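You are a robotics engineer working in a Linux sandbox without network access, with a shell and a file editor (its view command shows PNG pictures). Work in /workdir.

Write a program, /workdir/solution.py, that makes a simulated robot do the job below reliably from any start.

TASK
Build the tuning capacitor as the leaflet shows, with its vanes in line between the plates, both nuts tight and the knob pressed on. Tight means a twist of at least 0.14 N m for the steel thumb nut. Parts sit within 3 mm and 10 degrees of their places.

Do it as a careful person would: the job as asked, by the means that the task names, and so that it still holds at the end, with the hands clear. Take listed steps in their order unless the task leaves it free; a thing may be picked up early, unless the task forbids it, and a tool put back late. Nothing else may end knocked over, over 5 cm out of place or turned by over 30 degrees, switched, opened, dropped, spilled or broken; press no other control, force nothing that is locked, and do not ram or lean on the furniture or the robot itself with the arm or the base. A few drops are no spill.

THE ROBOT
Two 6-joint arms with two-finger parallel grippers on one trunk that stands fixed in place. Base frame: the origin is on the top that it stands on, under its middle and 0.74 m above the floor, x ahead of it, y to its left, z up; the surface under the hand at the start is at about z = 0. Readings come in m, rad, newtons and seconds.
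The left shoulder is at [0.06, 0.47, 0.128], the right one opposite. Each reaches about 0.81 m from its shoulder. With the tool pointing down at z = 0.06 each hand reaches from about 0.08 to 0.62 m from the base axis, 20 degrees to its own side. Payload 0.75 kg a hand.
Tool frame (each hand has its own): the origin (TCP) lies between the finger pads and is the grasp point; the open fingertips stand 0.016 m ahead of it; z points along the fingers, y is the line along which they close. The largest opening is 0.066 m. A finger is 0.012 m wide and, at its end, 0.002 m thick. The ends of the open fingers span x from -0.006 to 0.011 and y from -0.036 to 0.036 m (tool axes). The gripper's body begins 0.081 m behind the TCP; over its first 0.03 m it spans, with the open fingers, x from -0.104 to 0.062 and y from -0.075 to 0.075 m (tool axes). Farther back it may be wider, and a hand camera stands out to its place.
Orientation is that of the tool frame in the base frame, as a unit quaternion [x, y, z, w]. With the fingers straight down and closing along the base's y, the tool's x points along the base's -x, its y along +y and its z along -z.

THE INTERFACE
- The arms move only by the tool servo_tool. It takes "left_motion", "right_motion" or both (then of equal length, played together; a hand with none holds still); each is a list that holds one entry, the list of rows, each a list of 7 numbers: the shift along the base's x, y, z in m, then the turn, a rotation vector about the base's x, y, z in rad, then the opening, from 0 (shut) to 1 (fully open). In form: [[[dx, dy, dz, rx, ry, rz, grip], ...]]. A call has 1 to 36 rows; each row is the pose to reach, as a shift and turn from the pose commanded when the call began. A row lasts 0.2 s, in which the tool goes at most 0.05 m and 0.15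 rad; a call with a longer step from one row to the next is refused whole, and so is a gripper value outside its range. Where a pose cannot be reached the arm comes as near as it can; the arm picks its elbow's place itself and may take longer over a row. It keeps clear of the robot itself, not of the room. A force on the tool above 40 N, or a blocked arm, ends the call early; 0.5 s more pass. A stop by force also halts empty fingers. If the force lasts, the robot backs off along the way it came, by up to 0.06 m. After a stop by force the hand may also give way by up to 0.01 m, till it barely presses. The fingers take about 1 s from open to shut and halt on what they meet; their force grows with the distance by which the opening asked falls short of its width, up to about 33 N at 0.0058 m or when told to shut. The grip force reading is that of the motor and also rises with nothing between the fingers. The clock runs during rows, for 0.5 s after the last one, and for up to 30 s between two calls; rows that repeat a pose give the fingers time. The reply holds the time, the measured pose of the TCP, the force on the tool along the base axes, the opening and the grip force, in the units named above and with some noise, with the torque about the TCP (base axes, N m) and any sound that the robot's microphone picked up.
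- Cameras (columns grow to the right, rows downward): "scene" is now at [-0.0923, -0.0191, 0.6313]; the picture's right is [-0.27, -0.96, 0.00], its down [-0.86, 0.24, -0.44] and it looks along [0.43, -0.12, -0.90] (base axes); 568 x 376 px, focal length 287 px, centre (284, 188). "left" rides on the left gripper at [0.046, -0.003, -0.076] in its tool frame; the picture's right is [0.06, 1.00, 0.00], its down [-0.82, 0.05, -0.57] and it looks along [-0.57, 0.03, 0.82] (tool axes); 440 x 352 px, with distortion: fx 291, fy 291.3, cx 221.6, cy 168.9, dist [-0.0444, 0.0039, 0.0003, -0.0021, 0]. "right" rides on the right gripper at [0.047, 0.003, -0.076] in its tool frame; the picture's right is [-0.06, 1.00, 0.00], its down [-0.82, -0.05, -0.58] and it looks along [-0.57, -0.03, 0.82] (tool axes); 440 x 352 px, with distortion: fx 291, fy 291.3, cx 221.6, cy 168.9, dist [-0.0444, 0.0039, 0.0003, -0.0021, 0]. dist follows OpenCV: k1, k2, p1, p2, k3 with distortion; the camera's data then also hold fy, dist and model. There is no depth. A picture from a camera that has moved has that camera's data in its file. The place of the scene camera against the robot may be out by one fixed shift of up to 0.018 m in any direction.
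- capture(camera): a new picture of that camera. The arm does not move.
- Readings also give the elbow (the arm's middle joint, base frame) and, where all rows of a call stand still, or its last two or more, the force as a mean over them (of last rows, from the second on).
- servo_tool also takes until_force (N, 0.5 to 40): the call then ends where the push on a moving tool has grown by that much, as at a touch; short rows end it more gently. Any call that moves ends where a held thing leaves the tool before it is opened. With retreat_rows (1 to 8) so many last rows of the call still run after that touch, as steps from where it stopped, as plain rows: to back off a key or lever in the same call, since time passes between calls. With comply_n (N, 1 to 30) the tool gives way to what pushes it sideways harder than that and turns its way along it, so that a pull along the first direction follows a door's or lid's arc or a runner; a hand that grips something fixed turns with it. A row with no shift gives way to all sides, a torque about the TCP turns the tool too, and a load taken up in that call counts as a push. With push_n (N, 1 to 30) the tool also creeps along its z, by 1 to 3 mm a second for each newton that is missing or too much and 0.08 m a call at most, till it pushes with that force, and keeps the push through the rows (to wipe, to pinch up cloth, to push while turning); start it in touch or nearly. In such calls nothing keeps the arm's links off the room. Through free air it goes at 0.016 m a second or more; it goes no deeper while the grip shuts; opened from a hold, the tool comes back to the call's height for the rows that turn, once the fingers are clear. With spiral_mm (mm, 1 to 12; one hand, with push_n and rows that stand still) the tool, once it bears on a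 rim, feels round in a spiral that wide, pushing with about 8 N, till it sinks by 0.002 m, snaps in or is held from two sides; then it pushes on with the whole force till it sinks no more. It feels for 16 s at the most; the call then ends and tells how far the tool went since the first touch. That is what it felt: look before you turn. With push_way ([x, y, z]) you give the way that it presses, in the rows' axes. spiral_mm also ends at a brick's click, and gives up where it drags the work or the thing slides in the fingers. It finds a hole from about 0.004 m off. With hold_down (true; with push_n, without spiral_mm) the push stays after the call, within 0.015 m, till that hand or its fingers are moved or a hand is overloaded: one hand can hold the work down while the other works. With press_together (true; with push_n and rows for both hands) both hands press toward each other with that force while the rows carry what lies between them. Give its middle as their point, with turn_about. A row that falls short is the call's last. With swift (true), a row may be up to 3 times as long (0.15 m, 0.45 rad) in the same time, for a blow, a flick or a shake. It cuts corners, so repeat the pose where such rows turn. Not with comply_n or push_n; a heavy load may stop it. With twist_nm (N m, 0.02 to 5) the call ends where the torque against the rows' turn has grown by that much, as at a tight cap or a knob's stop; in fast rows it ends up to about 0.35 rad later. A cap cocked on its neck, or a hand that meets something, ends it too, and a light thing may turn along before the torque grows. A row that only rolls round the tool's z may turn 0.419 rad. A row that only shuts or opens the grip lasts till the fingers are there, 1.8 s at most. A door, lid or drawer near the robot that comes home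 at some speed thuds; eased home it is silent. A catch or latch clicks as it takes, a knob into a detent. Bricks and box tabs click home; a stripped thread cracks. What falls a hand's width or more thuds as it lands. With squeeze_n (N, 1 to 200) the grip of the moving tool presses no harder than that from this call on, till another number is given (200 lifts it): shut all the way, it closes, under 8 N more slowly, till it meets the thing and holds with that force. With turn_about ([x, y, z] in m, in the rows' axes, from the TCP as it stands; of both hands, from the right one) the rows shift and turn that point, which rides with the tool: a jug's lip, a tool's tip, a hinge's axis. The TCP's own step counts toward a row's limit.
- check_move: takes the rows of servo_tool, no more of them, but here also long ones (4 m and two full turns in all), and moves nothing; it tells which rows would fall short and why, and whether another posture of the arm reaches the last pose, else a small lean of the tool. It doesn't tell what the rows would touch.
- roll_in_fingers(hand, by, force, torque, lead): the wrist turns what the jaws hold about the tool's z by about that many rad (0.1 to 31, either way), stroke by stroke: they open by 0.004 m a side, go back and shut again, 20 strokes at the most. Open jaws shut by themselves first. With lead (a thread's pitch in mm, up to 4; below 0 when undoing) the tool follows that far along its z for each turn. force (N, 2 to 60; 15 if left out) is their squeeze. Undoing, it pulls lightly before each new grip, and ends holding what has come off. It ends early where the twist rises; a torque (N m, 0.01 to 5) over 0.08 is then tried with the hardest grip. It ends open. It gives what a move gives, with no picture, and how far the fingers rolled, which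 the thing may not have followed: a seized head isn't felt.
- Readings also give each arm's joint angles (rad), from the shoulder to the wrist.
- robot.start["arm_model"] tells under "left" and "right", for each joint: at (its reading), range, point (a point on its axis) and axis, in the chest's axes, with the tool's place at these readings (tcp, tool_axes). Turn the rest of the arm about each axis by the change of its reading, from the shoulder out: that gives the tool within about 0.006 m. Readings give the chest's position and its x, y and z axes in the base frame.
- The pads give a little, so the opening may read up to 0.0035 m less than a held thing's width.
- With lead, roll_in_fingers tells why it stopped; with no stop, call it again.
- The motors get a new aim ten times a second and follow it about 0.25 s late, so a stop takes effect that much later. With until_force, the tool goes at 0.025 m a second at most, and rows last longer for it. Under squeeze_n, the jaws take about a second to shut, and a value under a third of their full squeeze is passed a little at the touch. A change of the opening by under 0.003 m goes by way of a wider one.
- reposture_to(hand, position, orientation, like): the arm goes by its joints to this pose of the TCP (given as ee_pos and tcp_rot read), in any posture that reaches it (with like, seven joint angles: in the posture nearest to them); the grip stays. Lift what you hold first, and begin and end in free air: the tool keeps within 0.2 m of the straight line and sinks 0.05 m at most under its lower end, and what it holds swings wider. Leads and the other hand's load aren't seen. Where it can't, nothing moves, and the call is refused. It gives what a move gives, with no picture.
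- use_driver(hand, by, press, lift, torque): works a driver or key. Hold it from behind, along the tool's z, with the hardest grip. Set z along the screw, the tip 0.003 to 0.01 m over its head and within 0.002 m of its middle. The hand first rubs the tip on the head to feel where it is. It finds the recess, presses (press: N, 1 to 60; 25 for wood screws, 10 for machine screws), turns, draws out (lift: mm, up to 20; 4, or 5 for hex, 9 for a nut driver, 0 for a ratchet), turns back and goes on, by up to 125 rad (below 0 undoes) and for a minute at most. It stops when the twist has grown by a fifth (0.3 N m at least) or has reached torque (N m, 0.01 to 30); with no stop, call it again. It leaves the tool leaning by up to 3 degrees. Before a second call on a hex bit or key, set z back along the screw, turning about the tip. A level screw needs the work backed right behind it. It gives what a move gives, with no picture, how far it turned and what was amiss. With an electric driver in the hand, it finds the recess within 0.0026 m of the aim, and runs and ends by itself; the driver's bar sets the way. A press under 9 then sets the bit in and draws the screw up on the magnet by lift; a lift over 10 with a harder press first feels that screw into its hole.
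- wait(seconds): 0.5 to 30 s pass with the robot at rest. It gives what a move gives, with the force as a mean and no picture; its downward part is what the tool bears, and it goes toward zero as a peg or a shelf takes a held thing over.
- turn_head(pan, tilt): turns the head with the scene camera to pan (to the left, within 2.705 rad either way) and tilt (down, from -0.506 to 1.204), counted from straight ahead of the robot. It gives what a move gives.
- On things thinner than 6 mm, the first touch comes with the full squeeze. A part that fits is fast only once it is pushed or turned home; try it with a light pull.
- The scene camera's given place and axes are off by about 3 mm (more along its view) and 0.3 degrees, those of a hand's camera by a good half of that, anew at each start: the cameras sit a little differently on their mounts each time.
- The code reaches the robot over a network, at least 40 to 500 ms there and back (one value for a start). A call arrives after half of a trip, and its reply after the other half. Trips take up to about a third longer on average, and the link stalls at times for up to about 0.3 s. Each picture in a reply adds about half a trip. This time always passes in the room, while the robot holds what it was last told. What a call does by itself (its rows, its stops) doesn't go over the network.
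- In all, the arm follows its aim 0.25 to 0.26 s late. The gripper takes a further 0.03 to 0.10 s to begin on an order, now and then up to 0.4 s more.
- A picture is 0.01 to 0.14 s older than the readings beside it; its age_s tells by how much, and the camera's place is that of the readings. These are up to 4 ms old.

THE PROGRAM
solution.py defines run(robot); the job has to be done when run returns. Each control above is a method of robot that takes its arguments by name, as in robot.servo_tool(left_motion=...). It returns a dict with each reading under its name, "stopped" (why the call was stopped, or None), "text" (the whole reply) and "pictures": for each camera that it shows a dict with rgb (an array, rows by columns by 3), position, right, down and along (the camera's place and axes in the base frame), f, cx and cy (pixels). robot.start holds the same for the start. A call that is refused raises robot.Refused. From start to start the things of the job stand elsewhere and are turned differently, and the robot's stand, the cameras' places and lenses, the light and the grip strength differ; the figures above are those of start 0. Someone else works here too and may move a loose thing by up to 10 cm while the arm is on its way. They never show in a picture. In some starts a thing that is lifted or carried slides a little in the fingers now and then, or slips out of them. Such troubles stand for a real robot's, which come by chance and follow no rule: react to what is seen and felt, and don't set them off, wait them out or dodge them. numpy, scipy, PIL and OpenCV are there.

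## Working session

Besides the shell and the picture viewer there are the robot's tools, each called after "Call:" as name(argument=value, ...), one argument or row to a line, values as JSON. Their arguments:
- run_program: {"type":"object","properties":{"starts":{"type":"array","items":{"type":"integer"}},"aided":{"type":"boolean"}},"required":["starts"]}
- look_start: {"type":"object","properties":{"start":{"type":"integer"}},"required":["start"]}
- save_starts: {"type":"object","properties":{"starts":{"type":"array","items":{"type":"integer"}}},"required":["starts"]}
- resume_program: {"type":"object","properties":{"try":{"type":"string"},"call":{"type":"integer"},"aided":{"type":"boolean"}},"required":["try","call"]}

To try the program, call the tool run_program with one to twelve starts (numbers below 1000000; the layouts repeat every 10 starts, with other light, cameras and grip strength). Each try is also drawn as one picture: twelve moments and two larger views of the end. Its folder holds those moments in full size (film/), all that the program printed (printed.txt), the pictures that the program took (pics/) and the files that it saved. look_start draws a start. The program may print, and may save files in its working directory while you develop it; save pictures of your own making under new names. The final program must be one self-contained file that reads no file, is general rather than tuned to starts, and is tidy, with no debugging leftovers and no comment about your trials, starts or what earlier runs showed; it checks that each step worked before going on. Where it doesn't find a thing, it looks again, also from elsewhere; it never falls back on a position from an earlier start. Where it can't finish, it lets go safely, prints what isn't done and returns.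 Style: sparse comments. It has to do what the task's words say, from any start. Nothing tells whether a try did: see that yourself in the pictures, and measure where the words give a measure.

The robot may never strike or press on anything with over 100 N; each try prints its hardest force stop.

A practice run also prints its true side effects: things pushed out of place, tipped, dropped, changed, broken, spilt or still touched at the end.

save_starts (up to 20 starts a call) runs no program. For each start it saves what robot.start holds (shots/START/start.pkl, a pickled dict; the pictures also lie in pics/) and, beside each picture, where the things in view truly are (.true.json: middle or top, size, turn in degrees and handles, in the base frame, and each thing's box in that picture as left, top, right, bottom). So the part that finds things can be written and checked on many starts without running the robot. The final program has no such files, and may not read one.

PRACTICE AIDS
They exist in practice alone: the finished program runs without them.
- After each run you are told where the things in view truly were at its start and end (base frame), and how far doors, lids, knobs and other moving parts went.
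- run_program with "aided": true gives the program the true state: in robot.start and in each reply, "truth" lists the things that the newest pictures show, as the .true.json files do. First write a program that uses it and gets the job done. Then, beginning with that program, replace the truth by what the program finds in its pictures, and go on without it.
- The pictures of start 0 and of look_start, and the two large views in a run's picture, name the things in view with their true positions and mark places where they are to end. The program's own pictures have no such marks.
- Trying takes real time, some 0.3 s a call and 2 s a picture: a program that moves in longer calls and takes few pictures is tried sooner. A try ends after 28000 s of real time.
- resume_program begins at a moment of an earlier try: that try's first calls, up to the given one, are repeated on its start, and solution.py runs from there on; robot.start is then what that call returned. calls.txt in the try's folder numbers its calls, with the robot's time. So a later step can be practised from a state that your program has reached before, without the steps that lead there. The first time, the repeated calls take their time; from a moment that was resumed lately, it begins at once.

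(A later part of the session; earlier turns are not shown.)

```bash
cd /workdir; cat src/50_world.py
```

```text
# ---------------------------------------------------------------- calibration

class Calibration:
    """A Kalman filter over both arms' errors and the foot's pose, fed by pictures of the foot."""
    ARM = np.r_[0.015, 0.012, 0.012, 0.04, 0.035, 0.035, 0.015, 0.015, 0.1, [0.8 * MM] * 3, [0.003] * 3]
    LOCAL = spread(0.1, 0.12, 0.04, 0.03)

    def __init__(self, arms, foot):
        self.arms, self.foot = arms, foot
        self.restart()

    def block(self, arm):
        first = 15 * self.arms.index(arm)
        return slice(first, first + 15)

    def restart(self):
        self.P = np.diag(np.r_[self.ARM, self.ARM, np.zeros(6)] ** 2)
        self.P[30:, 30:] = spread(12, 0.3, 0.03, 2)

    def predict(self, view, T):
        """A thing's pose in a hand camera's axes, and how the arm's errors change it."""
        arm = view.arm
        seen = inv(arm.camera(view.q)) @ T
        slope = [log6(inv(seen) @ inv(arm.camera(view.q, arm.errors + d)) @ T) / 1e-5 for d in 1e-5 * np.eye(15)]
        return seen, np.stack(slope, 1)

    def loosen(self, xy, yaw):
        self.P[30:, 30:] += spread(xy, 0, 0, yaw)

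    def update(self, view, model, rough=False):
        prior, slope = self.predict(view, self.foot)
        J = np.zeros((6, 36))
        J[:, self.block(view.arm)], J[:, 30:] = slope, np.eye(6)
        S = J @ self.P @ J.T + self.LOCAL
        trials = [inv(prior) @ search(view, FOOT.model, prior, S, 45).T] if rough else [np.eye(4)]
        found = search(view, model, prior, S, 6, trials)
        good = found.score > 0.45 and found.count > 30 and found.cost < 60
        if good:
            gain = self.P @ J.T @ np.linalg.inv(S)
            step = gain @ log6(inv(prior) @ found.T)
            self.P -= gain @ (S - found.cov) @ gain.T
            for arm in self.arms:
                arm.errors = arm.errors + step[self.block(arm)]
            self.foot = self.foot @ exp6(step[30:])
            block = self.block(view.arm)
            self.P[block, block] += np.diag((0.003 * self.ARM) ** 2)
        view.T = view.arm.camera(view.q)
        return good


# ---------------------------------------------------------------- what lies on the bench

class Item:
    """A part with its pose and that pose's covariance."""

    def __init__(self, kind, T, cov, score=0.0):
        self.kind, self.T, self.cov, self.score = kind, T, cov, score

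    def solids(self):
        return self.kind.model.at(self.T)

    def covers(self, point, margin):
        local = act(inv(self.T), [*point[:2], self.T[2, 3]])[:2]
        hull = cv2.convexHull(np.float32(self.kind.standing.corners()[:, :2]))
        return cv2.pointPolygonTest(hull, (float(local[0]), float(local[1])), True) > -margin


class Bench:
    """Finds the foot, the board and the loose parts, and keeps track of what has been built."""
    CEILING = 0.152
    MARGIN = 0.13
    KINDS = [PLATE, END_PLATE, VANE, KNOB, SHAFT, SLEEVE, NUT]

    def __init__(self, robot):
        self.robot = robot
        self.arms = [Arm(robot, 'left'), Arm(robot, 'right')]
        self.items, self.built, self.fixtures = [], [], []
        self.board = self.calibration = self.plan_view = None
        self.todo = seats()

    @property
    def foot(self):
        return self.calibration.foot

    def assembly(self):
        return FOOT.standing.at(self.foot) + [s for item in self.built for s in item.kind.model.at(self.foot @ item.T)]

    def room(self, without=None):
        loose = [s for item in self.items if item is not without for s in item.solids()]
        return Room(BOARD.model.at(self.board) + self.assembly() + self.fixtures + loose)

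    def beyond_board(self, points):
        local = (np.atleast_2d(points)[:, :2] - self.board[:2, 3]) @ self.board[:2, :2]
        return (np.abs(local) - BOARD.model.corners()[:, :2].max(0)).max(1)

    def grounds(self, point, margin=0.0):
        """The heights of what may be under this point."""
        out = self.beyond_board(point)[0]
        return [z for z, possible in ((BOARD.height, out < margin), (0.0, out >= -margin)) if possible]

    # moves

    def lifted(self, arm, tool):
        points = hand_shape(66)[0]
        if arm.held:
            points = np.vstack([points, act(arm.held.T, arm.held.kind.model.corners())])
        return shift(z=max(0.0, self.CEILING - act(tool, points)[:, 2].min())) @ tool

    def way(self, arm, goal):
        stops = [self.lifted(arm, arm.tool()), self.lifted(arm, goal), goal]
        return [T for T, before in zip(stops, [arm.tool()] + stops)
                if T is goal or np.abs(gap(before, T)).max() > 3 * MM]

    def travel(self, arm, goal, **options):
        """Goes to a pose over the top of everything, with the other arm out of the way."""
        for other in self.arms:
            if other is not arm:
                self.park(other)
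        self.go(arm, *self.way(arm, goal), **options)

    def go(self, arm, *goals, **options):
        arrived = arm.move(*goals, **options)
        if arm.held and arm.width < arm.held.kind.width - 6 * MM:
            raise Slipped(f'the {arm.held.kind.name} slipped out of the fingers')
        if not arrived:
            raise Trouble(f'the {arm.side} arm was stopped: {arm.reply["stopped"]}')

    def possible(self, arm, goal):
        try:
            return arm.can(arm.route(self.way(arm, goal)))
        except Trouble:
            return False

    def park(self, arm):
        side = np.sign(arm.shoulder[1])
        goal = pointing_down(arm.shoulder[0] + 0.17, arm.shoulder[1] - 0.09 * side, 0.25, -0.5 * side)
        if np.linalg.norm(gap(arm.tool(), goal)[:3]) > 0.03:
            self.go(arm, *self.way(arm, goal))

    # the first look

    def overview(self):
        for arm in self.arms:
            self.park(arm)
        return View(self.robot.capture(camera='scene')['pictures']['scene'])

    def find_foot(self):
        for pan, tilt in ((-0.15, 1.15), (0.35, 1.0), (-0.6, 1.0)):
            self.robot.turn_head(pan=pan, tilt=tilt)
            view = self.overview()
            rows = np.vstack([scan(view, FOOT, BOARD.height, (x, y), 0.25, 3 * MM)
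                              for x in (0.15, 0.4) for y in (-0.25, 0, 0.25)])
            for _, x, y, yaw in rows[np.argsort(-rows[:, 0])[:3]]:
                prior = inv(view.T) @ shift(x, y, BOARD.height) @ spin(yaw)
                found = fit(view, FOOT.standing, prior, spread(5, 10, 0.3, 3), reaches=(3, 2, 1.5, 1.5))
                if found.score > 0.7:
                    T = view.T @ found.T
                    return shift(T[0, 3], T[1, 3], BOARD.height) @ spin(yaw_of(T))
        raise Trouble('the foot is nowhere to be seen')

    def calibrate(self):
        for arm in self.arms:
            self.park(arm)
            for turn_by in (0.0, 0.6, -0.6):
                if turn_by or arm.width < 0.06:
                    self.go(arm, arm.tool() @ spin(turn_by), grip=FULL_OPEN, rest=4)
                if arm.find_fingers(arm.look()):
                    break
        self.calibration = Calibration(self.arms, self.find_foot())
        views = []
        for arm in self.arms:
            toward = self.foot[:2, 3] - arm.shoulder[:2]
            heading, side = np.arctan2(toward[1], toward[0]), np.sign(arm.shoulder[1])
            for yaw, back, z, lean in ((0.3, 0.09, 0.2, 0), (1.3, 0.07, 0.17, 0), (-1.3, 0.08, 0.17, 0),
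                                       (-0.2, 0.15, 0.175, 0.35), (0, 0.045, 0.165, 0)):
                yaw = heading + side * yaw
                goal = pointing_down(*(self.foot[:2, 3] - back * np.array([np.cos(yaw), np.sin(yaw)])), z, yaw, lean)
                while arm.joints(goal) is None or arm.joints(goal)[2] < 0.7:
                    goal[:2, 3] -= 0.02 * toward
                self.travel(arm, goal)
                views.append(arm.look())
                self.calibration.update(views[-1], FOOT.standing, rough=True)
        self.calibration.restart()
        good = [view.arm for view in views if self.calibration.update(view, FOOT.standing)]
        if any(good.count(arm) < 3 for arm in self.arms):
            raise Trouble('the hand cameras do not show the foot well enough')
        return views

    def foot_model(self):
        return FOOT.standing.behind([s for item in self.built for s in item.kind.model.at(item.T)])

    def scene(self):
        """A picture of the scene camera, its place corrected by where it shows the foot."""
        view = self.overview()
        found = search(view, self.foot_model(), inv(view.T) @ self.foot, spread(12, 10, 0.15, 0.7), 14)
        if found.score > 0.5:
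            view.T = self.foot @ inv(found.T)
        if self.board is None:
            self.find_board(view)
        view.balance = self.white_balance([view])
        return view

    def find_board(self, view):
        prior = inv(view.T) @ self.foot @ shift(z=-BOARD.height)
        found = search(view, BOARD.model, prior, spread(40, 0.5, 0.1, 3), 30, [spin(a * DEG) for a in (0, -4, 4, 90)])
        if found.score < 0.6:
            raise Trouble('the board under the foot is not to be seen')
        T = view.T @ found.T
        self.board = shift(T[0, 3], T[1, 3]) @ spin(yaw_of(T))

    def white_balance(self, views):
        """Colour gains that make the board grey."""
        grid = np.stack(np.meshgrid(*[np.linspace(-0.95, 0.95, 40)] * 2, [1.0]), -1).reshape(-1, 3)
        points = act(self.board, grid * BOARD.model.corners().max(0))
        points = points[np.linalg.norm(points[:, :2] - self.foot[:2, 3], axis=1) > 0.11]
        colours = np.vstack([view.sample(uv[None])[0][view.sees(uv)] for view in views for uv in [view.project(points)]])
        shares = np.median(colours / colours.mean(1, keepdims=True).clip(1), 0)
        return np.float32(1 / shares)

    # loose parts

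    def taken(self, point, others):
        if any(np.linalg.norm(T[:2, 3] - point) < 0.016 for _, T in self.fixtures):
            return True
        return Item(FOOT, self.foot, None).covers(point, 0) or any(item.covers(point, 2 * MM) for item in others)

    def spot(self, view, kind, centre, radius, anywhere=False):
        """Parts of one kind that a picture shows within a circle, the likeliest first."""
        far = view.T[2, 3] > 0.45
        step = (2.5 if kind.radius > 0.03 else 1.5) * MM * (1 if far else 0.65)
        if kind.tint:
            places = blobs(view, kind.tint, 0.018, *((200, 900) if kind is SHAFT else (20, 500)))
            if kind is SHAFT:
                places = places + 9 * MM * unit((places - view.T[:3, 3]) * [1, 1, 0])
            tiles = [(p[:2], 0.024) for p in places if np.linalg.norm(p[:2] - centre) < radius]
        else:
            count = int(2 * radius / 0.15) + 1
            size = 2 * radius / count
            offsets = (np.arange(count) + 0.5) * size - radius
            tiles = [(centre + (x, y), size) for x in offsets for y in offsets]
        found = []
        for place, size in tiles:
            rim = np.c_[ring(*place, size / 3, 8), np.full(8, 0.015)]
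            if self.beyond_board(rim).min() > self.MARGIN or not view.sees(view.project(rim)).any():
                continue
            if far and kind.tint:
                found.append(self.guess(view, kind, place))
                continue
            for form in [kind] + ([LYING[kind]] if kind in LYING and not far else []):
                for ground in self.grounds(place, size / 2):
                    for raised in kind.raised if anywhere or not far else kind.raised[:1]:
                        for merit, x, y, yaw in scan(view, form, ground + raised, place, size, step):
                            if merit > 0.28 and ground in self.grounds(np.array([x, y]), 6 * MM):
                                found += [self.judge(view, form, shift(x, y, ground + raised) @ spin(yaw + other), far)
                                          for other in ([0] if form is kind else np.arange(4) * np.pi / 2)]
        kept = []
        for item in sorted(found, key=lambda item: -item.score):
            if item.score > (0.85 if far else 0.5) and self.beyond_board(item.T[:2, 3])[0] < self.MARGIN:
                if not any(apart(item.T, other.T) < 0.65 * kind.width + 3 * MM for other in kept):
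                    kept.append(item)
        return kept

    def guess(self, view, kind, place):
        """A part of which only a patch of colour shows."""
        z = self.grounds(place)[0]
        if kind is not SHAFT:
            place = view.on_level(view.project(np.r_[place, 0.018]), z + kind.height / 2)[0]
        return Item(kind, shift(place[0], place[1], z), spread(4, 1, 0.2, 0.1), 0.9)

    def judge(self, view, kind, T, far):
        cov = spread(3, 1.2, 1.0 if kind is SHAFT else 0.25, 8 if kind.period else 0.1)
        model = kind.standing.behind([(s, inv(T) @ own) for s, own in self.fixtures])
        found = fit(view, model, inv(view.T) @ T, cov, reaches=(2, 1.5, 1.5) if far else (3, 2, 1.5, 1.5))
        shown = found.count / max(1, len(shown_edges(model, found.T)))
        return Item(kind, view.T @ found.T, found.cov, found.score * min(1, shown / 0.6))

    def survey(self, anywhere=False):
        view = self.plan_view = self.scene()
        view.hide_solids(self.assembly(), 2)
        self.items = []
        for kind in [kind for kind in self.KINDS if any(seat.kind is kind for seat in self.todo)]:
            for item in self.spot(view, kind, self.board[:2, 3], 0.4, anywhere):
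                if not self.taken(item.T[:2, 3], self.items):
                    self.items.append(item)

    def comb(self, kind, around):
        """Looks for a part with the hand cameras, place by place."""
        grid = [self.board[:2, 3] + (x, y) for x in np.linspace(-0.18, 0.18, 4) for y in np.linspace(-0.36, 0.36, 7)]
        for place in sorted(grid + [around], key=lambda place: np.linalg.norm(place - around)):
            for arm in sorted(self.arms, key=lambda arm: np.linalg.norm(place - arm.shoulder[:2])):
                toward = unit(place - arm.shoulder[:2])
                goal = pointing_down(*(place - 0.08 * toward), 0.19, np.arctan2(toward[1], toward[0]))
                if self.possible(arm, goal):
                    self.travel(arm, goal, grip=FULL_OPEN)
                    found = self.sighted(arm.look(), kind, place, 0.1)
                    if found:
                        self.items += found
                        return
                    break

    def sighted(self, view, kind, centre, radius):
        view.hide_solids(self.assembly(), 2)
        others = [item for item in self.items if item.kind.upright is not kind]
        return [item for item in self.spot(view, kind, centre, radius) if not self.taken(item.T[:2, 3], others)]

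    def bare_places(self, item):
        """Places on the board where a part can be set down, the barest and nearest first."""
        view, reach = self.plan_view, item.kind.radius + 0.018
        edges = np.max(view.edge_maps(), 0)
        patch = np.vstack([ring(0, 0, r, 16) for r in np.linspace(0.003, reach, 8)])
        others = [other for other in self.items if other is not item] + [Item(FOOT, self.foot, None)]
        places = []
        for x in np.arange(-0.12, 0.121, 0.015):
            for y in np.arange(-0.25, 0.251, 0.015):
                place = act(self.board, [x, y, BOARD.height])
                uv = view.project(np.c_[patch, np.zeros(len(patch))] + place)
                if self.beyond_board(place)[0] < -reach and view.sees(uv).all():
                    if not any(other.covers(place, reach) for other in others):
                        u, v = np.rint(uv).astype(int).T + 80
                        busy = np.mean(edges[v, u] > 0.3)
                        places.append((10 * busy + np.linalg.norm(place - item.T[:3, 3]), place))
        return [place for _, place in sorted(places, key=lambda row: row[0])]
```

```bash
cd /workdir; cat src/60_skills.py
```

```text
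# ---------------------------------------------------------------- taking parts up and setting them down

def lean_of(tool):
    """How far the fingers point toward where the camera looks."""
    return np.arctan2(-tool[2, 0], -tool[2, 2])


class Handler(Bench):
    """Chooses grips, picks parts up and watches them in the fingers."""
    STEADY = spread(0.3, 0.15, 0.3, 0.6)
    SLIDING = spread((3, 0.3), 4, (1, 8), 1)

    def opening(self, kind):
        return min(FULL_OPEN, kind.width + (9 if kind.radius < 0.03 else 12) * MM)

    def hand_cost(self, arm, tool, width, room):
        """How awkward a pose of the hand is; None where it cannot be taken."""
        clearance = room.clearance(tool, width)
        if clearance < 0.8 * MM:
            return None
        joints = [arm.joints(T) for T in (tool, self.lifted(arm, shift(z=0.02) @ tool))]
        if any(q is None for q in joints):
            return None
        corners = act(tool, hand_shape(round(width / MM))[0])
        overhang = max(0.0, self.beyond_board(corners[corners[:, 2] < 0.2]).max(initial=0))
        overhang *= 1 + 4 * abs(lean_of(tool))
        stretched = sum(max(0.0, 0.8 - min(q[k] for q in joints)) for k in (2, 4))
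        twisted = max(0.0, abs(joints[0][5]) - 2.2)
        return 0.5 * max(0.0, 5 - clearance / MM) + overhang / 0.03 + 5 * stretched + 3 * twisted

    def put_poses(self, arm, seat, in_tool, room):
        """Ways to hold a part over its seat: rows of cost, the seat's pose and the height of letting go."""
        options = []
        for T in seat.turns():
            for rise in (1 * MM, 4 * MM, 7 * MM):
                tool = self.foot @ shift(z=rise) @ T @ inv(in_tool)
                key = (arm.side, *(tool[:3] * 400).round().ravel())
                if key not in room.known:
                    room.known[key] = self.hand_cost(arm, tool, seat.kind.width + 6 * MM, room)
                if room.known[key] is not None:
                    askew = abs(wrap(yaw_of(inv(self.foot) @ tool @ DOWN)))
                    options.append((room.known[key] + 0.8 * askew + rise / 0.005, T, max(seat.stop, T[2, 3] + rise)))
        return sorted(options, key=lambda option: option[0])

    def clutter(self, view, item, tool):
        """How much the picture shows of other things where the fingertips would land."""
        half = self.opening(item.kind) / 2
        pad = [(x * MM, side * (half + y * MM), 0.0165) for x in range(-5, 11) for y in range(-2, 6) for side in (1, -1)]
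        uv = view.project(act(tool, pad))
        own = cv2.convexHull(np.float32(view.project(act(item.T, item.kind.standing.corners()))))
        uv = uv[view.sees(uv) & [cv2.pointPolygonTest(own, tuple(p), True) < -2.5 for p in uv.tolist()]]
        u, v = np.rint(uv).astype(int).T + 80
        return 8 * np.max([m[v, u] for m in view.edge_maps()], 0).clip(0.25).sum() / len(pad) - 2 * len(uv) / len(pad)

    def grips(self, item, arms, room, view=None):
        """Rows of cost, arm and grip (in the part's axes) for all the ways to take hold of a part."""
        for arm in arms:
            for grip in item.kind.grips:
                tips = act(item.T @ grip, hand_shape(round(item.kind.width / MM))[0])
                ground = self.grounds(item.T[:2, 3], 0.03)[0]
                grip = shift(z=np.clip(ground + 1.2 * MM - tips[:, 2].min(), 0, 5 * MM)) @ grip
                cost = self.hand_cost(arm, item.T @ grip, self.opening(item.kind), room)
                if cost is not None:
                    cost += 0.3 * abs(arm.joints(item.T @ grip)[5] - (arm.q[5] if view else 0))
                    if view is not None and item.kind.radius < 0.03:
                        cost += 3 * self.clutter(view, item, item.T @ grip)
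                    yield cost + (arm.side == 'left'), arm, grip

    def best(self, item, options):
        for _, arm, grip in sorted(options, key=lambda option: option[0])[:12]:
            if self.possible(arm, item.T @ grip):
                return arm, grip
        return None

    def plan(self, item, seat, arms, view=None):
        """The best arm and grip for taking a part straight to its seat, or None."""
        if item.kind is not seat.kind:
            return None
        room, options = self.room(item), []
        for cost, arm, grip in self.grips(item, arms, room, view):
            puts = self.put_poses(arm, seat, inv(grip), room)
            if puts:
                options.append((cost + puts[0][0], arm, grip))
        return self.best(item, options)

    def put_lean(self, item, grip):
        """The lean at which a part taken with this grip is set down, and what it then lacks of standing upright."""
        lean = lean_of(grip)
        if item.kind is item.kind.upright:
            return lean, 0.0
        put = 0.0 if abs(lean) < 0.1 else -35 * DEG if lean > 0 else 50 * DEG
        return put, np.pi / 2 - abs(lean - put)

    def plan_relay(self, item, arms, view=None):
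        """The best arm and grip for setting a part down elsewhere, upright if that can be."""
        return self.best(item, [(cost + 6 * self.put_lean(item, grip)[1], arm, grip)
                                for cost, arm, grip in self.grips(item, arms, self.room(item), view)])

    def clear_height(self, poses, width, room):
        """The least rise at which the hand can pass through these poses."""
        between = [pose(A[:3, :3], A[:3, 3] + t * (B - A)[:3, 3])
                   for A, B in zip(poses, poses[1:]) for t in np.linspace(0, 1, 5)]
        rise = 0.0
        while min(room.clearance(shift(z=rise) @ T, width) for T in between) < 7 * MM:
            rise += 8 * MM
        return rise

    def refine(self, view, item, doubt):
        item.cov = item.cov + spread(doubt, 0.8 * doubt, 0.1, 0.1)
        found = search(view, item.kind.standing, inv(view.T) @ item.T, item.cov, 6)
        if found.score > 0.45:
            item.T, item.cov = view.T @ found.T, found.cov
        return found.score > 0.45

    def approach(self, arm, item, grip):
        """Looks at a part from above and returns it as seen from there, with the picture."""
        tool = item.T @ grip
        tool = self.lifted(arm, pointing_down(*tool[:3, 3], yaw_of(tool @ DOWN)))
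        goals = (T for T in (tool @ shift(back) for back in (0.04, 0.02, 0.0)) if self.possible(arm, T))
        self.travel(arm, next(goals, tool), grip=FULL_OPEN)
        view = arm.look()
        self.items.remove(item)
        seen = self.sighted(view, item.kind.upright, item.T[:2, 3], 0.035)
        if not seen:
            return None, view
        found = min(seen, key=lambda found: apart(found.T, item.T) / 0.05 - found.score)
        self.items = [other for other in self.items if apart(other.T, found.T) > 8 * MM] + [found]
        return found, view

    def grasp(self, arm, item, grip):
        """Measures the part from near by, closes the fingers on it and lifts it."""
        kind, tips = item.kind, [TIPS[:3, 3]]
        lowest = act(grip, hand_shape(66)[0])[:, 2].min()
        above = shift(z=kind.height + 0.012 - lowest) @ grip
        near = above @ shift(-0.022 if kind.radius < 0.03 else 0.015)
        if not self.possible(arm, item.T @ near):
            near = above
        rise = shift(z=self.clear_height([item.T @ near, item.T @ above], FULL_OPEN, self.room(item)))
        self.travel(arm, rise @ item.T @ near)
        if not self.refine(arm.look(), item, 0.25 + 2 * abs(lean_of(grip))):
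            return False
        self.go(arm, rise @ item.T @ above)
        if not self.refine(arm.look(), item, 0.25):
            return False
        tool = item.T @ grip
        over = shift(z=0.03 if kind is SHAFT else kind.height + 0.004 - lowest) @ tool
        self.go(arm, over, grip=self.opening(kind), rest=2)
        arm.settle(over, tips, 1.0 * MM)
        self.go(arm, tool, speed=0.08)
        if arm.tool()[2, 3] - tool[2, 3] > 4.5 * MM:
            return False
        arm.settle(tool, tips, 1.2 * MM, 3)
        if kind.height - lowest < 2.5 * MM:
            self.go(arm, shift(z=-3 * MM) @ tool, speed=0.03, contact=True)
        if not self.close_on(arm, item, grip):
            return False
        self.items.remove(item)
        if kind is SHAFT:
            self.fixtures.append((HOLDER, item.T))
            self.go(arm, shift(z=0.035) @ arm.tool(), speed=0.08)
        self.go(arm, self.lifted(arm, arm.tool()))
        return True

    def close_on(self, arm, item, grip):
        arm.jaws(0, squeeze_n=200)
        if abs(arm.width + 1.5 * MM - item.kind.width) > 3.5 * MM:
            return False
        arm.held = Item(item.kind, inv(arm.tool()) @ item.T, None)
        arm.held.T[1, 3] = inv(grip)[1, 3]
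        arm.held.origin = item.T
        self.regard(arm, spread(0.8, 0.25, 0.5, 2 if item.kind.period else 0.1))
        return True

    def regard(self, arm, cov=None):
        """Looks how the part lies in the fingers; returns the picture with that part masked."""
        view, held = arm.look(), arm.held
        prior = arm.hand @ held.T
        found = search(view, held.kind.model, prior, self.STEADY if cov is None else cov, 2)
        if found.score < 0.85 * held.score or found.cost > 15:
            pads = inv(held.T) @ TIPS @ shift(z=-4 * MM)
            sliding = adjoint(pads) @ self.SLIDING @ adjoint(pads).T + self.STEADY
            trials = [pads @ pitch(angle * DEG) @ inv(pads) for angle in (0, -5, 5, -12, 12, -20, 20)]
            again = search(view, held.kind.model, prior, sliding, 30, trials, 3)
            if again.score > found.score + 0.05:
                found = again
        held.T, held.score = inv(arm.hand) @ found.T, found.score
        view.hide_solids(held.kind.model.at(view.T @ found.T), 3)
        held.view = view
        return view

    def let_go(self, arm, width):
        arm.jaws(width)
        arm.held = None
        self.go(arm, self.lifted(arm, arm.tool()))

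    def set_down(self, arm, tool):
        held = arm.held
        self.travel(arm, shift(z=0.025) @ tool)
        self.go(arm, shift(z=0.006) @ tool, speed=0.08)
        arm.settle(shift(z=0.006) @ tool, [TIPS[:3, 3]], 1.5 * MM, 3)
        self.go(arm, tool, speed=0.03, contact=True)
        self.let_go(arm, self.opening(held.kind))

    def relay(self, arm, item, grip, seat):
        """Sets the held part down on the board where it can be taken for its seat."""
        room, lean, held = self.room(), self.put_lean(item, grip)[0], arm.held
        for place in self.bare_places(item)[:200:4]:
            options = []
            for yaw in np.arange(24) * 15 * DEG:
                tool = pointing_down(0, 0, 0, yaw, lean)
                low = np.vstack([act(tool @ held.T, held.kind.model.corners()), act(tool, hand_shape(66)[0]) - [0, 0, MM]])
                middle = act(tool @ held.T, held.kind.model.corners().mean(0))
                tool = shift(*(place - [middle[0], middle[1], low[:, 2].min()])) @ tool
                cost = self.hand_cost(arm, tool, self.opening(held.kind), room)
                if cost is not None:
                    options.append((cost + 0.3 * np.abs(arm.joints(tool) - arm.q).sum(), tool))
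            if not options:
                continue
            tool = min(options, key=lambda option: option[0])[1]
            T = tool @ held.T
            T = shift(*(T[:2, 3] if held.kind is seat.kind else place[:2]), place[2]) @ spin(yaw_of(T))
            moved = Item(seat.kind, T, spread(4, 1, 0.2, 0.1), 1.0)
            if self.possible(arm, tool) and self.plan(moved, seat, self.arms):
                self.set_down(arm, tool)
                self.items.append(moved)
                return
        raise Trouble(f'there is no room to set the {seat.kind.name} down')

    def choose(self, seat):
        """A part for this seat, with the arm and the grip that suit it."""
        def doubt(item):
            return -round(item.score, 1) + (self.beyond_board(item.T[:2, 3])[0] > 0) - np.sign(seat.T[1, 3]) * item.T[1, 3]
        items = sorted((item for item in self.items if item.kind.upright is seat.kind), key=doubt)
        for planner in (lambda item: self.plan(item, seat, self.arms), lambda item: self.plan_relay(item, self.arms)):
            for item in items:
                choice = planner(item)
                if choice:
                    return (item, *choice)
        return None

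    def pick(self, seat):
        """Takes up a part for this seat; returns the arm that holds it."""
        searches, last = 0, self.foot[:2, 3]
        for _ in range(12):
            chosen = self.choose(seat)
            if chosen is None:
                searches += 1
                if searches < 3:
                    self.survey(anywhere=searches > 1)
                elif searches < 5:
                    self.comb(seat.kind, last)
                continue
            item, arm, grip = chosen
            last = item.T[:2, 3]
            item, view = self.approach(arm, item, grip)
            if item is None:
                continue
            direct = self.plan(item, seat, [arm], view) or self.plan(item, seat, self.arms)
            choice = direct or self.plan_relay(item, [arm], view) or self.plan_relay(item, self.arms)
            if choice and self.grasp(choice[0], item, choice[1]):
                if direct:
                    return choice[0]
                self.relay(choice[0], item, choice[1], seat)
            else:
                self.items.remove(item)
                self.let_go(choice[0] if choice else arm, self.opening(seat.kind))
        raise Trouble(f'no {seat.kind.name} could be picked up')
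```

```bash
cd /workdir; cat src/70_build.py; cat dev/exp7.py; cat dev/hooks.py dev/full.py dev/build.py
```

```text
# ---------------------------------------------------------------- building

class Builder(Handler):
    """Puts each part into its seat and checks it there."""
    STROKE = 2.8
    NUDGES = [(0, 0, 0), (0, 0, 0), (1, 0, 4), (-1, 0, -4), (0, 1, 8), (0, -1, -8),
              (1.5, 1.5, 13), (-1.5, -1.5, -13), (1.5, -1.5, 19), (-1.5, 1.5, -19)]

    def holding_at(self, arm, place, z):
        """The tool's pose that has the held part at this height over its place."""
        return self.foot @ shift(z=z - place[2, 3]) @ place @ inv(arm.held.T)

    def height(self, arm, seat):
        return act(inv(self.foot) @ arm.tool() @ arm.held.T, seat.holes)[:, 2].max()

    def sight_posts(self, arm, goal):
        """Goes to a place near the goal from which the held part hides little of the foot, and measures the foot."""
        model, mask = self.foot_model(), arm.held.view

        def shown(tool):
            T = arm.hand @ inv(tool) @ self.foot
            E = shown_edges(model, T)
            seen = across(mask, T, E)[2]
            return min(seen.sum(), 100) + 2 * min(30, (seen & (E[:, 2] > 0.08)).sum()) - apart(tool, goal) / 0.002

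        places = [goal] + [shift(x, y) @ goal for r in (0.03, 0.05) for x, y in ring(0, 0, r, 8)]
        places = [T for T in sorted(places, key=shown, reverse=True)[:8] if self.possible(arm, T)]
        for tool in places[:3]:
            self.travel(arm, tool)
            if self.calibration.update(self.regard(arm), model):
                return
        raise Trouble('the foot is not where it was')

    def hover(self, arm, seat):
        """Brings the held part over its rods; returns its place and the height at which to let go."""
        def way_in():
            options = self.put_poses(arm, seat, arm.held.T, self.room())
            if not options:
                raise Trouble(f'the {seat.kind.name} lies askew in the fingers')
            return options[0][1:]
        top = seat.entries[0]
        self.sight_posts(arm, self.lifted(arm, self.holding_at(arm, way_in()[0], top + 0.022)))
        place, end = way_in()
        goal = self.holding_at(arm, place, top + 0.011)
        self.go(arm, *self.way(arm, goal)[:-1], goal, speed=0.15)
        self.calibration.update(self.regard(arm), self.foot_model())
        return place, end

    def lower(self, arm, seat, place, end):
        """Lowers the held part step by step; where it catches, it is raised and tried a little aside."""
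        top, stride = seat.entries[0], 0.014 if len(seat.holes) > 1 else 0.022
        z, nudge = min(top + 0.003, self.height(arm, seat)), 0
        for _ in range(30):
            x, y, yaw = self.NUDGES[nudge]
            nudged = place @ shift(x * MM, y * MM) @ spin(yaw * DEG * (seat.kind is VANE and z < top))
            if z > top:
                arm.settle(self.holding_at(arm, nudged, z), act(arm.held.T, seat.holes), 0.5 * MM, 5)
            ahead = [entry - 0.007 if z < entry + 0.005 else entry + 0.003 for entry in seat.entries if entry < z]
            target = max([end, z - stride] + ahead)
            self.go(arm, self.holding_at(arm, nudged, target), speed=0.05, contact=True)
            self.regard(arm)
            z = self.height(arm, seat)
            if z - target < (3 if arm.push > 11 else 6.2) * MM:
                if target <= end:
                    return
                z, nudge = target, 0
                continue
            nudge += 1
            if nudge == len(self.NUDGES):
                break
            z = top + 0.003 if z > top - 0.003 else z + 0.003
            self.go(arm, self.holding_at(arm, place, z), speed=0.05, contact=True)
            self.calibration.update(self.regard(arm), self.foot_model())
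        raise Trouble(f'the {seat.kind.name} does not go down')

    def screw(self, arm, seat, place):
        """Runs the nut down its thread with a light grip and tightens it with a hard one."""
        in_tool, width = arm.held.T, self.opening(NUT)
        arm.jaws(0, squeeze_n=12)
        for _ in range(16):
            if not arm.roll(self.STROKE - arm.wrist, twist_nm=0.1):
                break
            arm.jaws(width)
            arm.held = None
            arm.roll(-self.STROKE - arm.wrist)
            found = self.find_on_rods(arm.look(), seat, place)
            z = (place if found is None else found)[2, 3]
            goal = self.foot @ pointing_down(*place[:2, 3], z + in_tool[2, 3] - MM, yaw_of(inv(self.foot) @ arm.tool() @ DOWN))
            arm.settle(goal, [(0, 0, in_tool[2, 3])], 0.7 * MM, 3)
            arm.jaws(0)
        if arm.wrist > 1.5:
            arm.jaws(width)
            arm.roll(-2)
        arm.jaws(0, squeeze_n=200)
        for _ in range(20):
            arm.roll(0.02)
            if abs(arm.twist) > 0.3:
                break

    def press(self, arm, seat, place):
        for depth in np.arange(2, 16, 3) * MM:
            self.go(arm, self.holding_at(arm, place, place[2, 3] - depth), speed=0.02, rest=2, contact=True)
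            if arm.push > 20:
                break
        self.regard(arm)
        home = arm.push > 20 and self.height(arm, seat) < place[2, 3] + 1.5 * MM
        self.go(arm, self.holding_at(arm, place, self.height(arm, seat)), speed=0.03, contact=True)
        if not home:
            raise Trouble('the knob does not go home')

    def find_on_rods(self, view, seat, place):
        """The part's pose on its rods, in the foot's axes, as this picture shows it; or None."""
        others = [(s, inv(self.foot @ place) @ T) for s, T in self.assembly() if s not in FOOT_BODY]
        self.calibration.update(view, self.foot_model().behind(seat.kind.model.at(place)))

        def trial(z, yaw=0.0):
            T = shift(z=z) @ place @ spin(yaw)
            model = seat.kind.model.behind([(s, inv(T) @ place @ own) for s, own in others])
            found = fit(view, model, inv(view.T) @ self.foot @ T, spread(0.4, 1.5, 1.0, 4 if seat.kind.period else 0.1),
                        reaches=(3, 2, 1.5))
            return found.score * found.count / (found.count + 10) - 0.002 * found.cost, z, found

        trials = [trial(z) for z in np.arange(0, seat.entries[0] - place[2, 3] + 0.002, 0.003)]
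        if seat.kind is VANE:
            trials += [trial(max(trials, key=lambda t: t[0])[1], yaw * DEG) for yaw in range(-42, 43, 6)]
        found = max(trials, key=lambda t: t[0])[2]
        return inv(self.foot) @ view.T @ found.T if found.score > 0.5 and found.count > 15 else None

    def inspect(self, arm, seat, place):
        """Looks for the part on its rods, from up to three sides."""
        middle, heading = (self.foot @ place)[:2, 3], yaw_of(arm.tool() @ DOWN)
        for back, yaw in ((0.05, heading), (0.07, heading + 0.7), (0.07, heading - 0.7), (0.06, yaw_of(self.foot))):
            goal = self.lifted(arm, pointing_down(*(middle - back * np.array([np.cos(yaw), np.sin(yaw)])), 0, yaw))
            if self.possible(arm, goal):
                self.travel(arm, goal, grip=FULL_OPEN, rest=2)
                found = self.find_on_rods(arm.look(), seat, place)
                if found is not None:
                    return found
        return None

    def regrip(self, arm, seat, found):
        """Takes hold again of a part that hangs on its rods above its seat."""
        item, room = Item(seat.kind, self.foot @ found, None), self.room()
        choice = self.plan(item, seat, [arm]) or self.plan(item, seat, self.arms)
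        if not choice:
            raise Trouble(f'the {seat.kind.name} hangs out of reach')
        arm, grip = choice
        over = shift(z=0.02) @ item.T @ grip
        self.travel(arm, over, grip=self.opening(seat.kind))
        arm.settle(over, [TIPS[:3, 3]], 1.0 * MM)
        self.go(arm, item.T @ grip, speed=0.06)
        if not self.close_on(arm, item, grip):
            raise Trouble(f'the {seat.kind.name} could not be taken hold of')
        turns = sorted(seat.turns(), key=lambda T: abs(yaw_of(inv(T) @ found)))
        return arm, turns[0], max(seat.stop, seat.T[2, 3] + MM)

    def unload(self):
        """Gets both hands empty and clear; what they hold is put back where it was taken."""
        for arm in self.arms:
            if arm.held and arm.width > arm.held.kind.width - 6 * MM:
                try:
                    self.go(arm, self.lifted(arm, arm.tool()), speed=0.08)
                    self.regard(arm)
                    self.set_down(arm, arm.held.origin @ inv(arm.held.T))
                except Trouble as trouble:
                    print(trouble)
            if arm.held or arm.tool()[2, 3] < self.CEILING:
                self.let_go(arm, max(arm.width, arm.held.kind.width if arm.held else 0) + 6 * MM)

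    def install(self, seat):
        """Takes a part to its seat, and after a mishap goes on with what is found."""
        arm, place, found = self.arms[1], seat.T, None
        for _ in range(5):
            done = False
            try:
                if found is None:
                    arm = self.pick(seat)
                    place, end = self.hover(arm, seat)
                else:
                    arm, place, end = self.regrip(arm, seat, found)
                self.lower(arm, seat, place, end)
                if seat.kind is NUT:
                    self.screw(arm, seat, place)
                if seat.kind is KNOB:
                    self.press(arm, seat, place)
                self.let_go(arm, seat.kind.width + 6 * MM)
                done = True
            except Trouble as trouble:
                print(trouble)
                self.unload()
            found = self.inspect(arm, seat, place)
            if done if found is None else found[2, 3] < place[2, 3] + 3 * MM and (done or not seat.stop):
                self.built.append(Item(seat.kind, place, None))
                return
            if found is None:
                self.survey(anywhere=True)
        raise Trouble(f'the {seat.kind.name} is not in its place')

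    def prepare(self):
        views = self.calibrate()
        self.survey()
        for arm in self.arms:
            arm.balance = self.white_balance([view for view in views if view.arm is arm])

    def build(self):
        while self.todo:
            self.install(self.todo[0])
            self.todo.pop(0)
        for arm in self.arms:
            self.park(arm)
def bear(arm, force):
    lever = arm.chain.jacobian(arm.q)[1][2]
    aim = arm.q - GIVE * force * lever
    r = arm.play(arm.rows([arm.aim + t * (aim - arm.aim) for t in (0.33, 0.67, 1, 1, 1)]), aim)
    say('   bear', force, 'F', np.array(arm.reply['right_wrist_force']), 'M', np.array(arm.reply['right_torque']), arm.tool()[:3, 3] * 1e3)
    return r
def truth(robot):
    r = robot.capture(camera='right')
    say('   TRUTH', [(t['name'][:14], t.get('centre'), t['yaw']) for t in r.get('truth', []) if ('nut' in t['name'] and t['centre'][2] > .05) or 'end plate' in t['name']])
def run(robot):
    robot = _wrap_robot(robot)
    try:
        h, extra = restore(robot, BLOB); arm, place, seat = h.arms[extra['side']], extra['place'], h.todo[0]
        width = h.opening(NUT); z = 0.105
        def regrip(wrist, z):
            arm.jaws(width); arm.held = None
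            if wrist is not None: arm.roll(wrist - arm.wrist)
            found = h.find_on_rods(arm.look(), seat, place); truth(robot)
            say('   foot', h.foot[:2, 3] * 1e3, round(yaw_of(h.foot) / DEG, 2))
            z = z if found is None else found[2, 3]
            goal = h.foot @ pointing_down(*place[:2, 3], z + 0.022, yaw_of(inv(h.foot) @ arm.tool() @ DOWN))
            arm.settle(goal, [(0, 0, 0.012)], 0.7 * MM, 3)
            arm.jaws(0, squeeze_n=200)
            return z
        for k in range(12):
            z = regrip(-2.5, z)
            bear(arm, 10)
            ok = arm.roll(2.5 - arm.wrist, step=0.155, twist_nm=0.08)
            if not ok: break
            bear(arm, 0)
        truth(robot)
        bear(arm, 14)
        for k in range(45):
            arm.roll(0.03)
            if k % 5 == 4: truth(robot)
            if abs(arm.twist) > 0.5 or arm.wrist > 2.95: break
        for k in range(3):
            r = robot.wait(seconds=1); say('wait', r['right_torque'], r['right_joint angles'][-1])
        bear(arm, 0)
        regrip(None, z)
        bear(arm, 14)
        for k in range(24):
            arm.roll(-0.015)
            if k % 6 == 5: truth(robot)
        bear(arm, 0); regrip(None, z)
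    except Exception: traceback.print_exc(file=sys.stdout)
    finally: dump(); print('real', time.time() - DEV['T0']); print('-' * 1500)
import pickle, time, sys, traceback
DEV = dict(views=[], moves=[], T0=time.time(), calls=0, t=0, marks=[])
np.set_printoptions(precision=2, suppress=True, linewidth=200)
def say(*a): print('[%d %ds]' % (DEV['calls'], DEV['t']), *a)
def _wrap_robot(robot):
    class W:
        Refused = robot.Refused
        start = robot.start
        def __getattr__(self, name):
            f = getattr(robot, name)
            def g(**kw):
                DEV['calls'] += 1
                r = f(**kw)
                DEV['t'] = r.get('t', DEV.get('t'))
                if name not in ('capture', 'check_move'): DEV.setdefault('raw', []).append(dict(call=DEV['calls'], name=name, kw=kw, tag=DEV.get('tag'), r={k: v for k, v in r.items() if k not in ('pictures', 'text', 'truth')}))
                extra = [l for l in r['text'].split('\n') if any(w in l for w in ('sound', 'heard', 'click', 'thud', 'crack'))]
                if r.get('stopped') or extra: say('!!', name, r.get('stopped'), extra)
                if name == 'check_move' and ('short' in r['text'] or not DEV.get('cm')): DEV['cm'] = 1; say('check', r['text'][:110])
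                if name == 'roll_in_fingers' or 'push_n' in kw: say(name, [l for l in r['text'].split('\n') if not l.startswith(('left_', 'right_', 'chest', 'head', 't:'))])
                if name == 'capture' and kw['camera'] == 'scene': _keep(View(r['pictures']['scene']), None)
                return r
            return g
    return W()
def _keep(v, arm):
    v.rec = dict(png=cv2.imencode('.png', v.rgb)[1], f=v.f, c=v.c, dist=v.dist, T=v.T, call=DEV['calls'], tag=DEV.get('tag'), fits=[], side='scene', hand=None, id=len(DEV['views']))
    if arm: v.rec.update(q=v.q, side=arm.side, width=v.width, hand=arm.hand, balance=arm.balance)
    DEV['views'].append(v.rec)
def _hook(cls, name):
    def deco(g):
        f = getattr(cls, name)
        setattr(cls, name, lambda self, *a, **k: g(f, self, *a, **k))
    return deco
def _mark(view, label, model, T, score):
    if hasattr(view, 'rec'):
        E = shown_edges(model, T); uv, _, ok = across(view, T, E)
        view.rec['fits'].append(dict(label=label, T=T, score=score, uv=np.float32(uv[ok])))
@_hook(Arm, 'look')
def _(f, self):
    v = f(self); _keep(v, self); DEV['view'] = v
    return v
@_hook(Arm, 'follow')
def _(f, self, path, *a, **kw):
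    q0, aim0 = self.q, self.aim
    r = f(self, path, *a, **kw)
    F = np.array(self.reply[self.side + '_wrist_force'])
    if len(path):
        miss = gap(self.tool(path[-1]), self.tool())
        DEV['moves'].append(dict(side=self.side, q0=q0, aim0=aim0, path=np.array(path), q=self.q, aim=self.aim, miss=miss, F=F, call=DEV['calls'], tag=DEV.get('tag'), kw=kw))
        if kw.get('contact') or np.abs(miss[:3]).max() > .005: say('   move z %.1f miss' % (self.tool()[2, 3] * 1e3), miss * 1e3, 'F', F)
    else: say('   jaws %.1f' % (self.width * 1e3), 'force', self.reply[self.side + '_gripper_force'])
    return r
@_hook(Arm, 'settle')
def _(f, self, goal, points, *a, **k):
    n = DEV['calls']; f(self, goal, points, *a, **k)
    say('   settle n=%d miss %.2f dz %.1f' % (DEV['calls'] - n, self.miss(goal, points) * 1e3, (self.tool()[2, 3] - goal[2, 3]) * 1e3))
_search = search
def search(*a, **k):
    DEV['found'] = _search(*a, **k); return DEV['found']
@_hook(Calibration, 'update')
def _(f, self, view, model, *a, **k):
    before = inv(view.arm.camera(view.q)) @ self.foot
    r = f(self, view, model, *a, **k); F = DEV['found']; _mark(view, 'foot', model, F.T, F.score)
    say('  cal v%d' % view.rec['id'], r, '%.2f n%d cost %.1f' % (F.score, F.count, F.cost), 'top moved', (act(inv(before) @ F.T, [0.011, 0, .115]) - [0.011, 0, .115]) * 1e3)
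    return r
@_hook(Handler, 'refine')
def _(f, self, view, item, *a):
    T0 = item.T; r = f(self, view, item, *a); F = DEV['found']; _mark(view, item.kind.name, item.kind.standing, F.T, F.score)
    say('  refine v%d' % view.rec['id'], '%.2f n%d' % (F.score, F.count), item.T[:3, 3] * 1e3, 'by', log6(inv(T0) @ item.T) * 1e3)
    return r
@_hook(Handler, 'approach')
def _(f, self, arm, item, grip):
    r, view = f(self, arm, item, grip)
    if r: _mark(view, r.kind.name, r.kind.standing, inv(view.T) @ r.T, r.score)
    say('  approach v%d' % view.rec['id'], arm.side, item.T[:3, 3] * 1e3, r and (r.kind.name, round(r.score, 2), r.T[:3, 3] * 1e3, round(yaw_of(r.T) / DEG)))
    return r, view
@_hook(Handler, 'regard')
def _(f, self, arm, *a, **k):
    T0 = arm.held.T; view = f(self, arm, *a, **k); h = arm.held
    if h:
        free = view.free; view.free = np.ones_like(free); _mark(view, 'held', h.kind.model, arm.hand @ h.T, h.score); view.free = free
        say('  held v%d %.2f w%.1f' % (view.rec['id'], h.score, arm.width * 1e3), 'at', h.T[:3, 3] * 1e3, 'by', gap(T0, h.T) * 1e3, 'in foot', (inv(self.foot) @ arm.tool() @ h.T)[:3, 3] * 1e3)
    return view
@_hook(Bench, 'survey')
def _(f, self, *a, **k):
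    f(self, *a, **k); say('survey', *['%s(%d,%d,%.2f)' % (i.kind.name, *i.T[:2, 3] * 1e3, i.score) for i in self.items])
_fit = fit
def fit(*a, **k):
    r = _fit(*a, **k); DEV.setdefault('fits', []).append((r, a[1])); del DEV['fits'][:-60]; return r
@_hook(Builder, 'find_on_rods')
def _(f, self, v, seat, place, *a, **k):
    DEV['fits'] = []; r = f(self, v, seat, place, *a, **k)
    F, model = max([x for x in DEV['fits'] if x[1].solids[0][0] is seat.kind.model.solids[0][0]], key=lambda x: x[0].score * x[0].count / (x[0].count + 10) - 0.002 * x[0].cost)
    _mark(v, 'held', model, F.T, F.score)
    say('  INSPECT v%d %.2f n%d' % (v.rec['id'], F.score, F.count), None if r is None else log6(inv(place) @ r) * 1e3)
    return r
@_hook(Builder, 'hover')
def _(f, self, arm, seat):
    r = f(self, arm, seat); say('  hover', arm.side, 'end %.1f' % (r[1] * 1e3), 'yaw', round(yaw_of(arm.tool() @ DOWN) / DEG), 'q', arm.q); return r
@_hook(Handler, 'relay')
def _(f, self, arm, item, grip, seat):
    say('  RELAY', arm.side, item.kind.name, 'lean', round(lean_of(grip) / DEG)); f(self, arm, item, grip, seat); say('  relayed to', self.items[-1].T[:3, 3] * 1e3)
@_hook(Arm, 'roll')
def _(f, self, angle, *a, **k):
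    r = f(self, angle, *a, **k); say('   roll %.2f -> q6 %.3f aim %.3f' % (angle, self.q[5], self.aim[5]), 'M', np.array(self.reply[self.side + '_torque']), 'F', np.array(self.reply[self.side + '_wrist_force']), 'w %.1f' % (self.width * 1e3), self.tool()[:3, 3] * 1e3); return r
_KINDS = {k.name: k for k in Bench.KINDS + list(LYING.values())}
def checkpoint(h, **extra):
    it = lambda i: i and (i.kind.name, i.T, i.cov, i.score, getattr(i, 'origin', None))
    arms = [dict({k: v for k, v in a.__dict__.items() if k not in ('robot', 'reply', 'held', 'chain')}, chain=a.chain.__dict__, held=it(a.held)) for a in h.arms]
    st = dict(arms=arms, foot=h.foot, P=h.calibration.P, board=h.board, items=[it(i) for i in h.items], built=[it(i) for i in h.built], fixtures=[T for _, T in h.fixtures], todo=len(h.todo), plan=dict(png=cv2.imencode('.png', h.plan_view.rgb)[1], f=h.plan_view.f, c=h.plan_view.c, dist=h.plan_view.dist), planT=h.plan_view.T, extra=extra)
    DEV.setdefault('states', {})[DEV['calls']] = pickle.dumps(st); say('CHECKPOINT', DEV['calls'])
def restore(robot, blob):
    st = pickle.loads(blob); h = Builder.__new__(Builder); h.robot = robot; h.arms = []
    def it(r):
        if not r: return None
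        i = Item(_KINDS[r[0]], r[1], r[2], r[3]); i.origin = r[4]; return i
    for d in st['arms']:
        a = Arm.__new__(Arm); a.__dict__.update(d); a.robot = robot; a.chain = Chain.__new__(Chain); a.chain.__dict__.update(d['chain']); a.held = it(d['held']); h.arms.append(a)
    h.calibration = Calibration(h.arms, st['foot']); h.calibration.P = st['P']; h.board = st['board']
    h.items = [it(r) for r in st['items']]; h.built = [it(r) for r in st['built']]; h.fixtures = [(HOLDER, T) for T in st['fixtures']]; h.todo = seats()[20 - st['todo']:]
    d, T = st['plan'], st['planT']
    h.plan_view = View(dict(rgb=cv2.imdecode(d['png'], 1), f=d['f'][0], fy=d['f'][1], cx=d['c'][0] + .5, cy=d['c'][1] + .5, dist=d['dist'], right=T[:3, 0], down=T[:3, 1], along=T[:3, 2], position=T[:3, 3]))
    for a in h.arms: a.read(robot.start) if a.side + '_joint angles' in robot.start else None
    return h, st['extra']
@_hook(Builder, 'install')
def _(f, self, seat):
    DEV['tag'] = seat.kind.name; say('STEP', 20 - len(self.todo), seat.kind.name); checkpoint(self); f(self, seat); dump()
@_hook(Builder, 'screw')
def _(f, self, arm, seat, place):
    checkpoint(self, side=self.arms.index(arm), place=place); return f(self, arm, seat, place)
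def dump(**extra):
    DEV.update(extra)
    pickle.dump({k: v for k, v in DEV.items() if k not in ('view', 'found', 'fits')}, open('log.pkl', 'wb'))
def run(robot):
    robot = _wrap_robot(robot)
    try:
        h = Builder(robot); h.prepare(); h.build()
    except Exception: traceback.print_exc(file=sys.stdout)
    finally: dump(); print('real', time.time() - DEV['T0'], 'cpu', time.process_time()); print('-' * 1500)
import sys,glob
src=''.join(open(f).read() for f in sorted(glob.glob('/workdir/src/*.py')))
open('/workdir/dev/lib.py','w').write(src)
open('/workdir/solution.py','w').write(src+''.join('\n\n'+open(f).read() for f in sys.argv[1:]))
```

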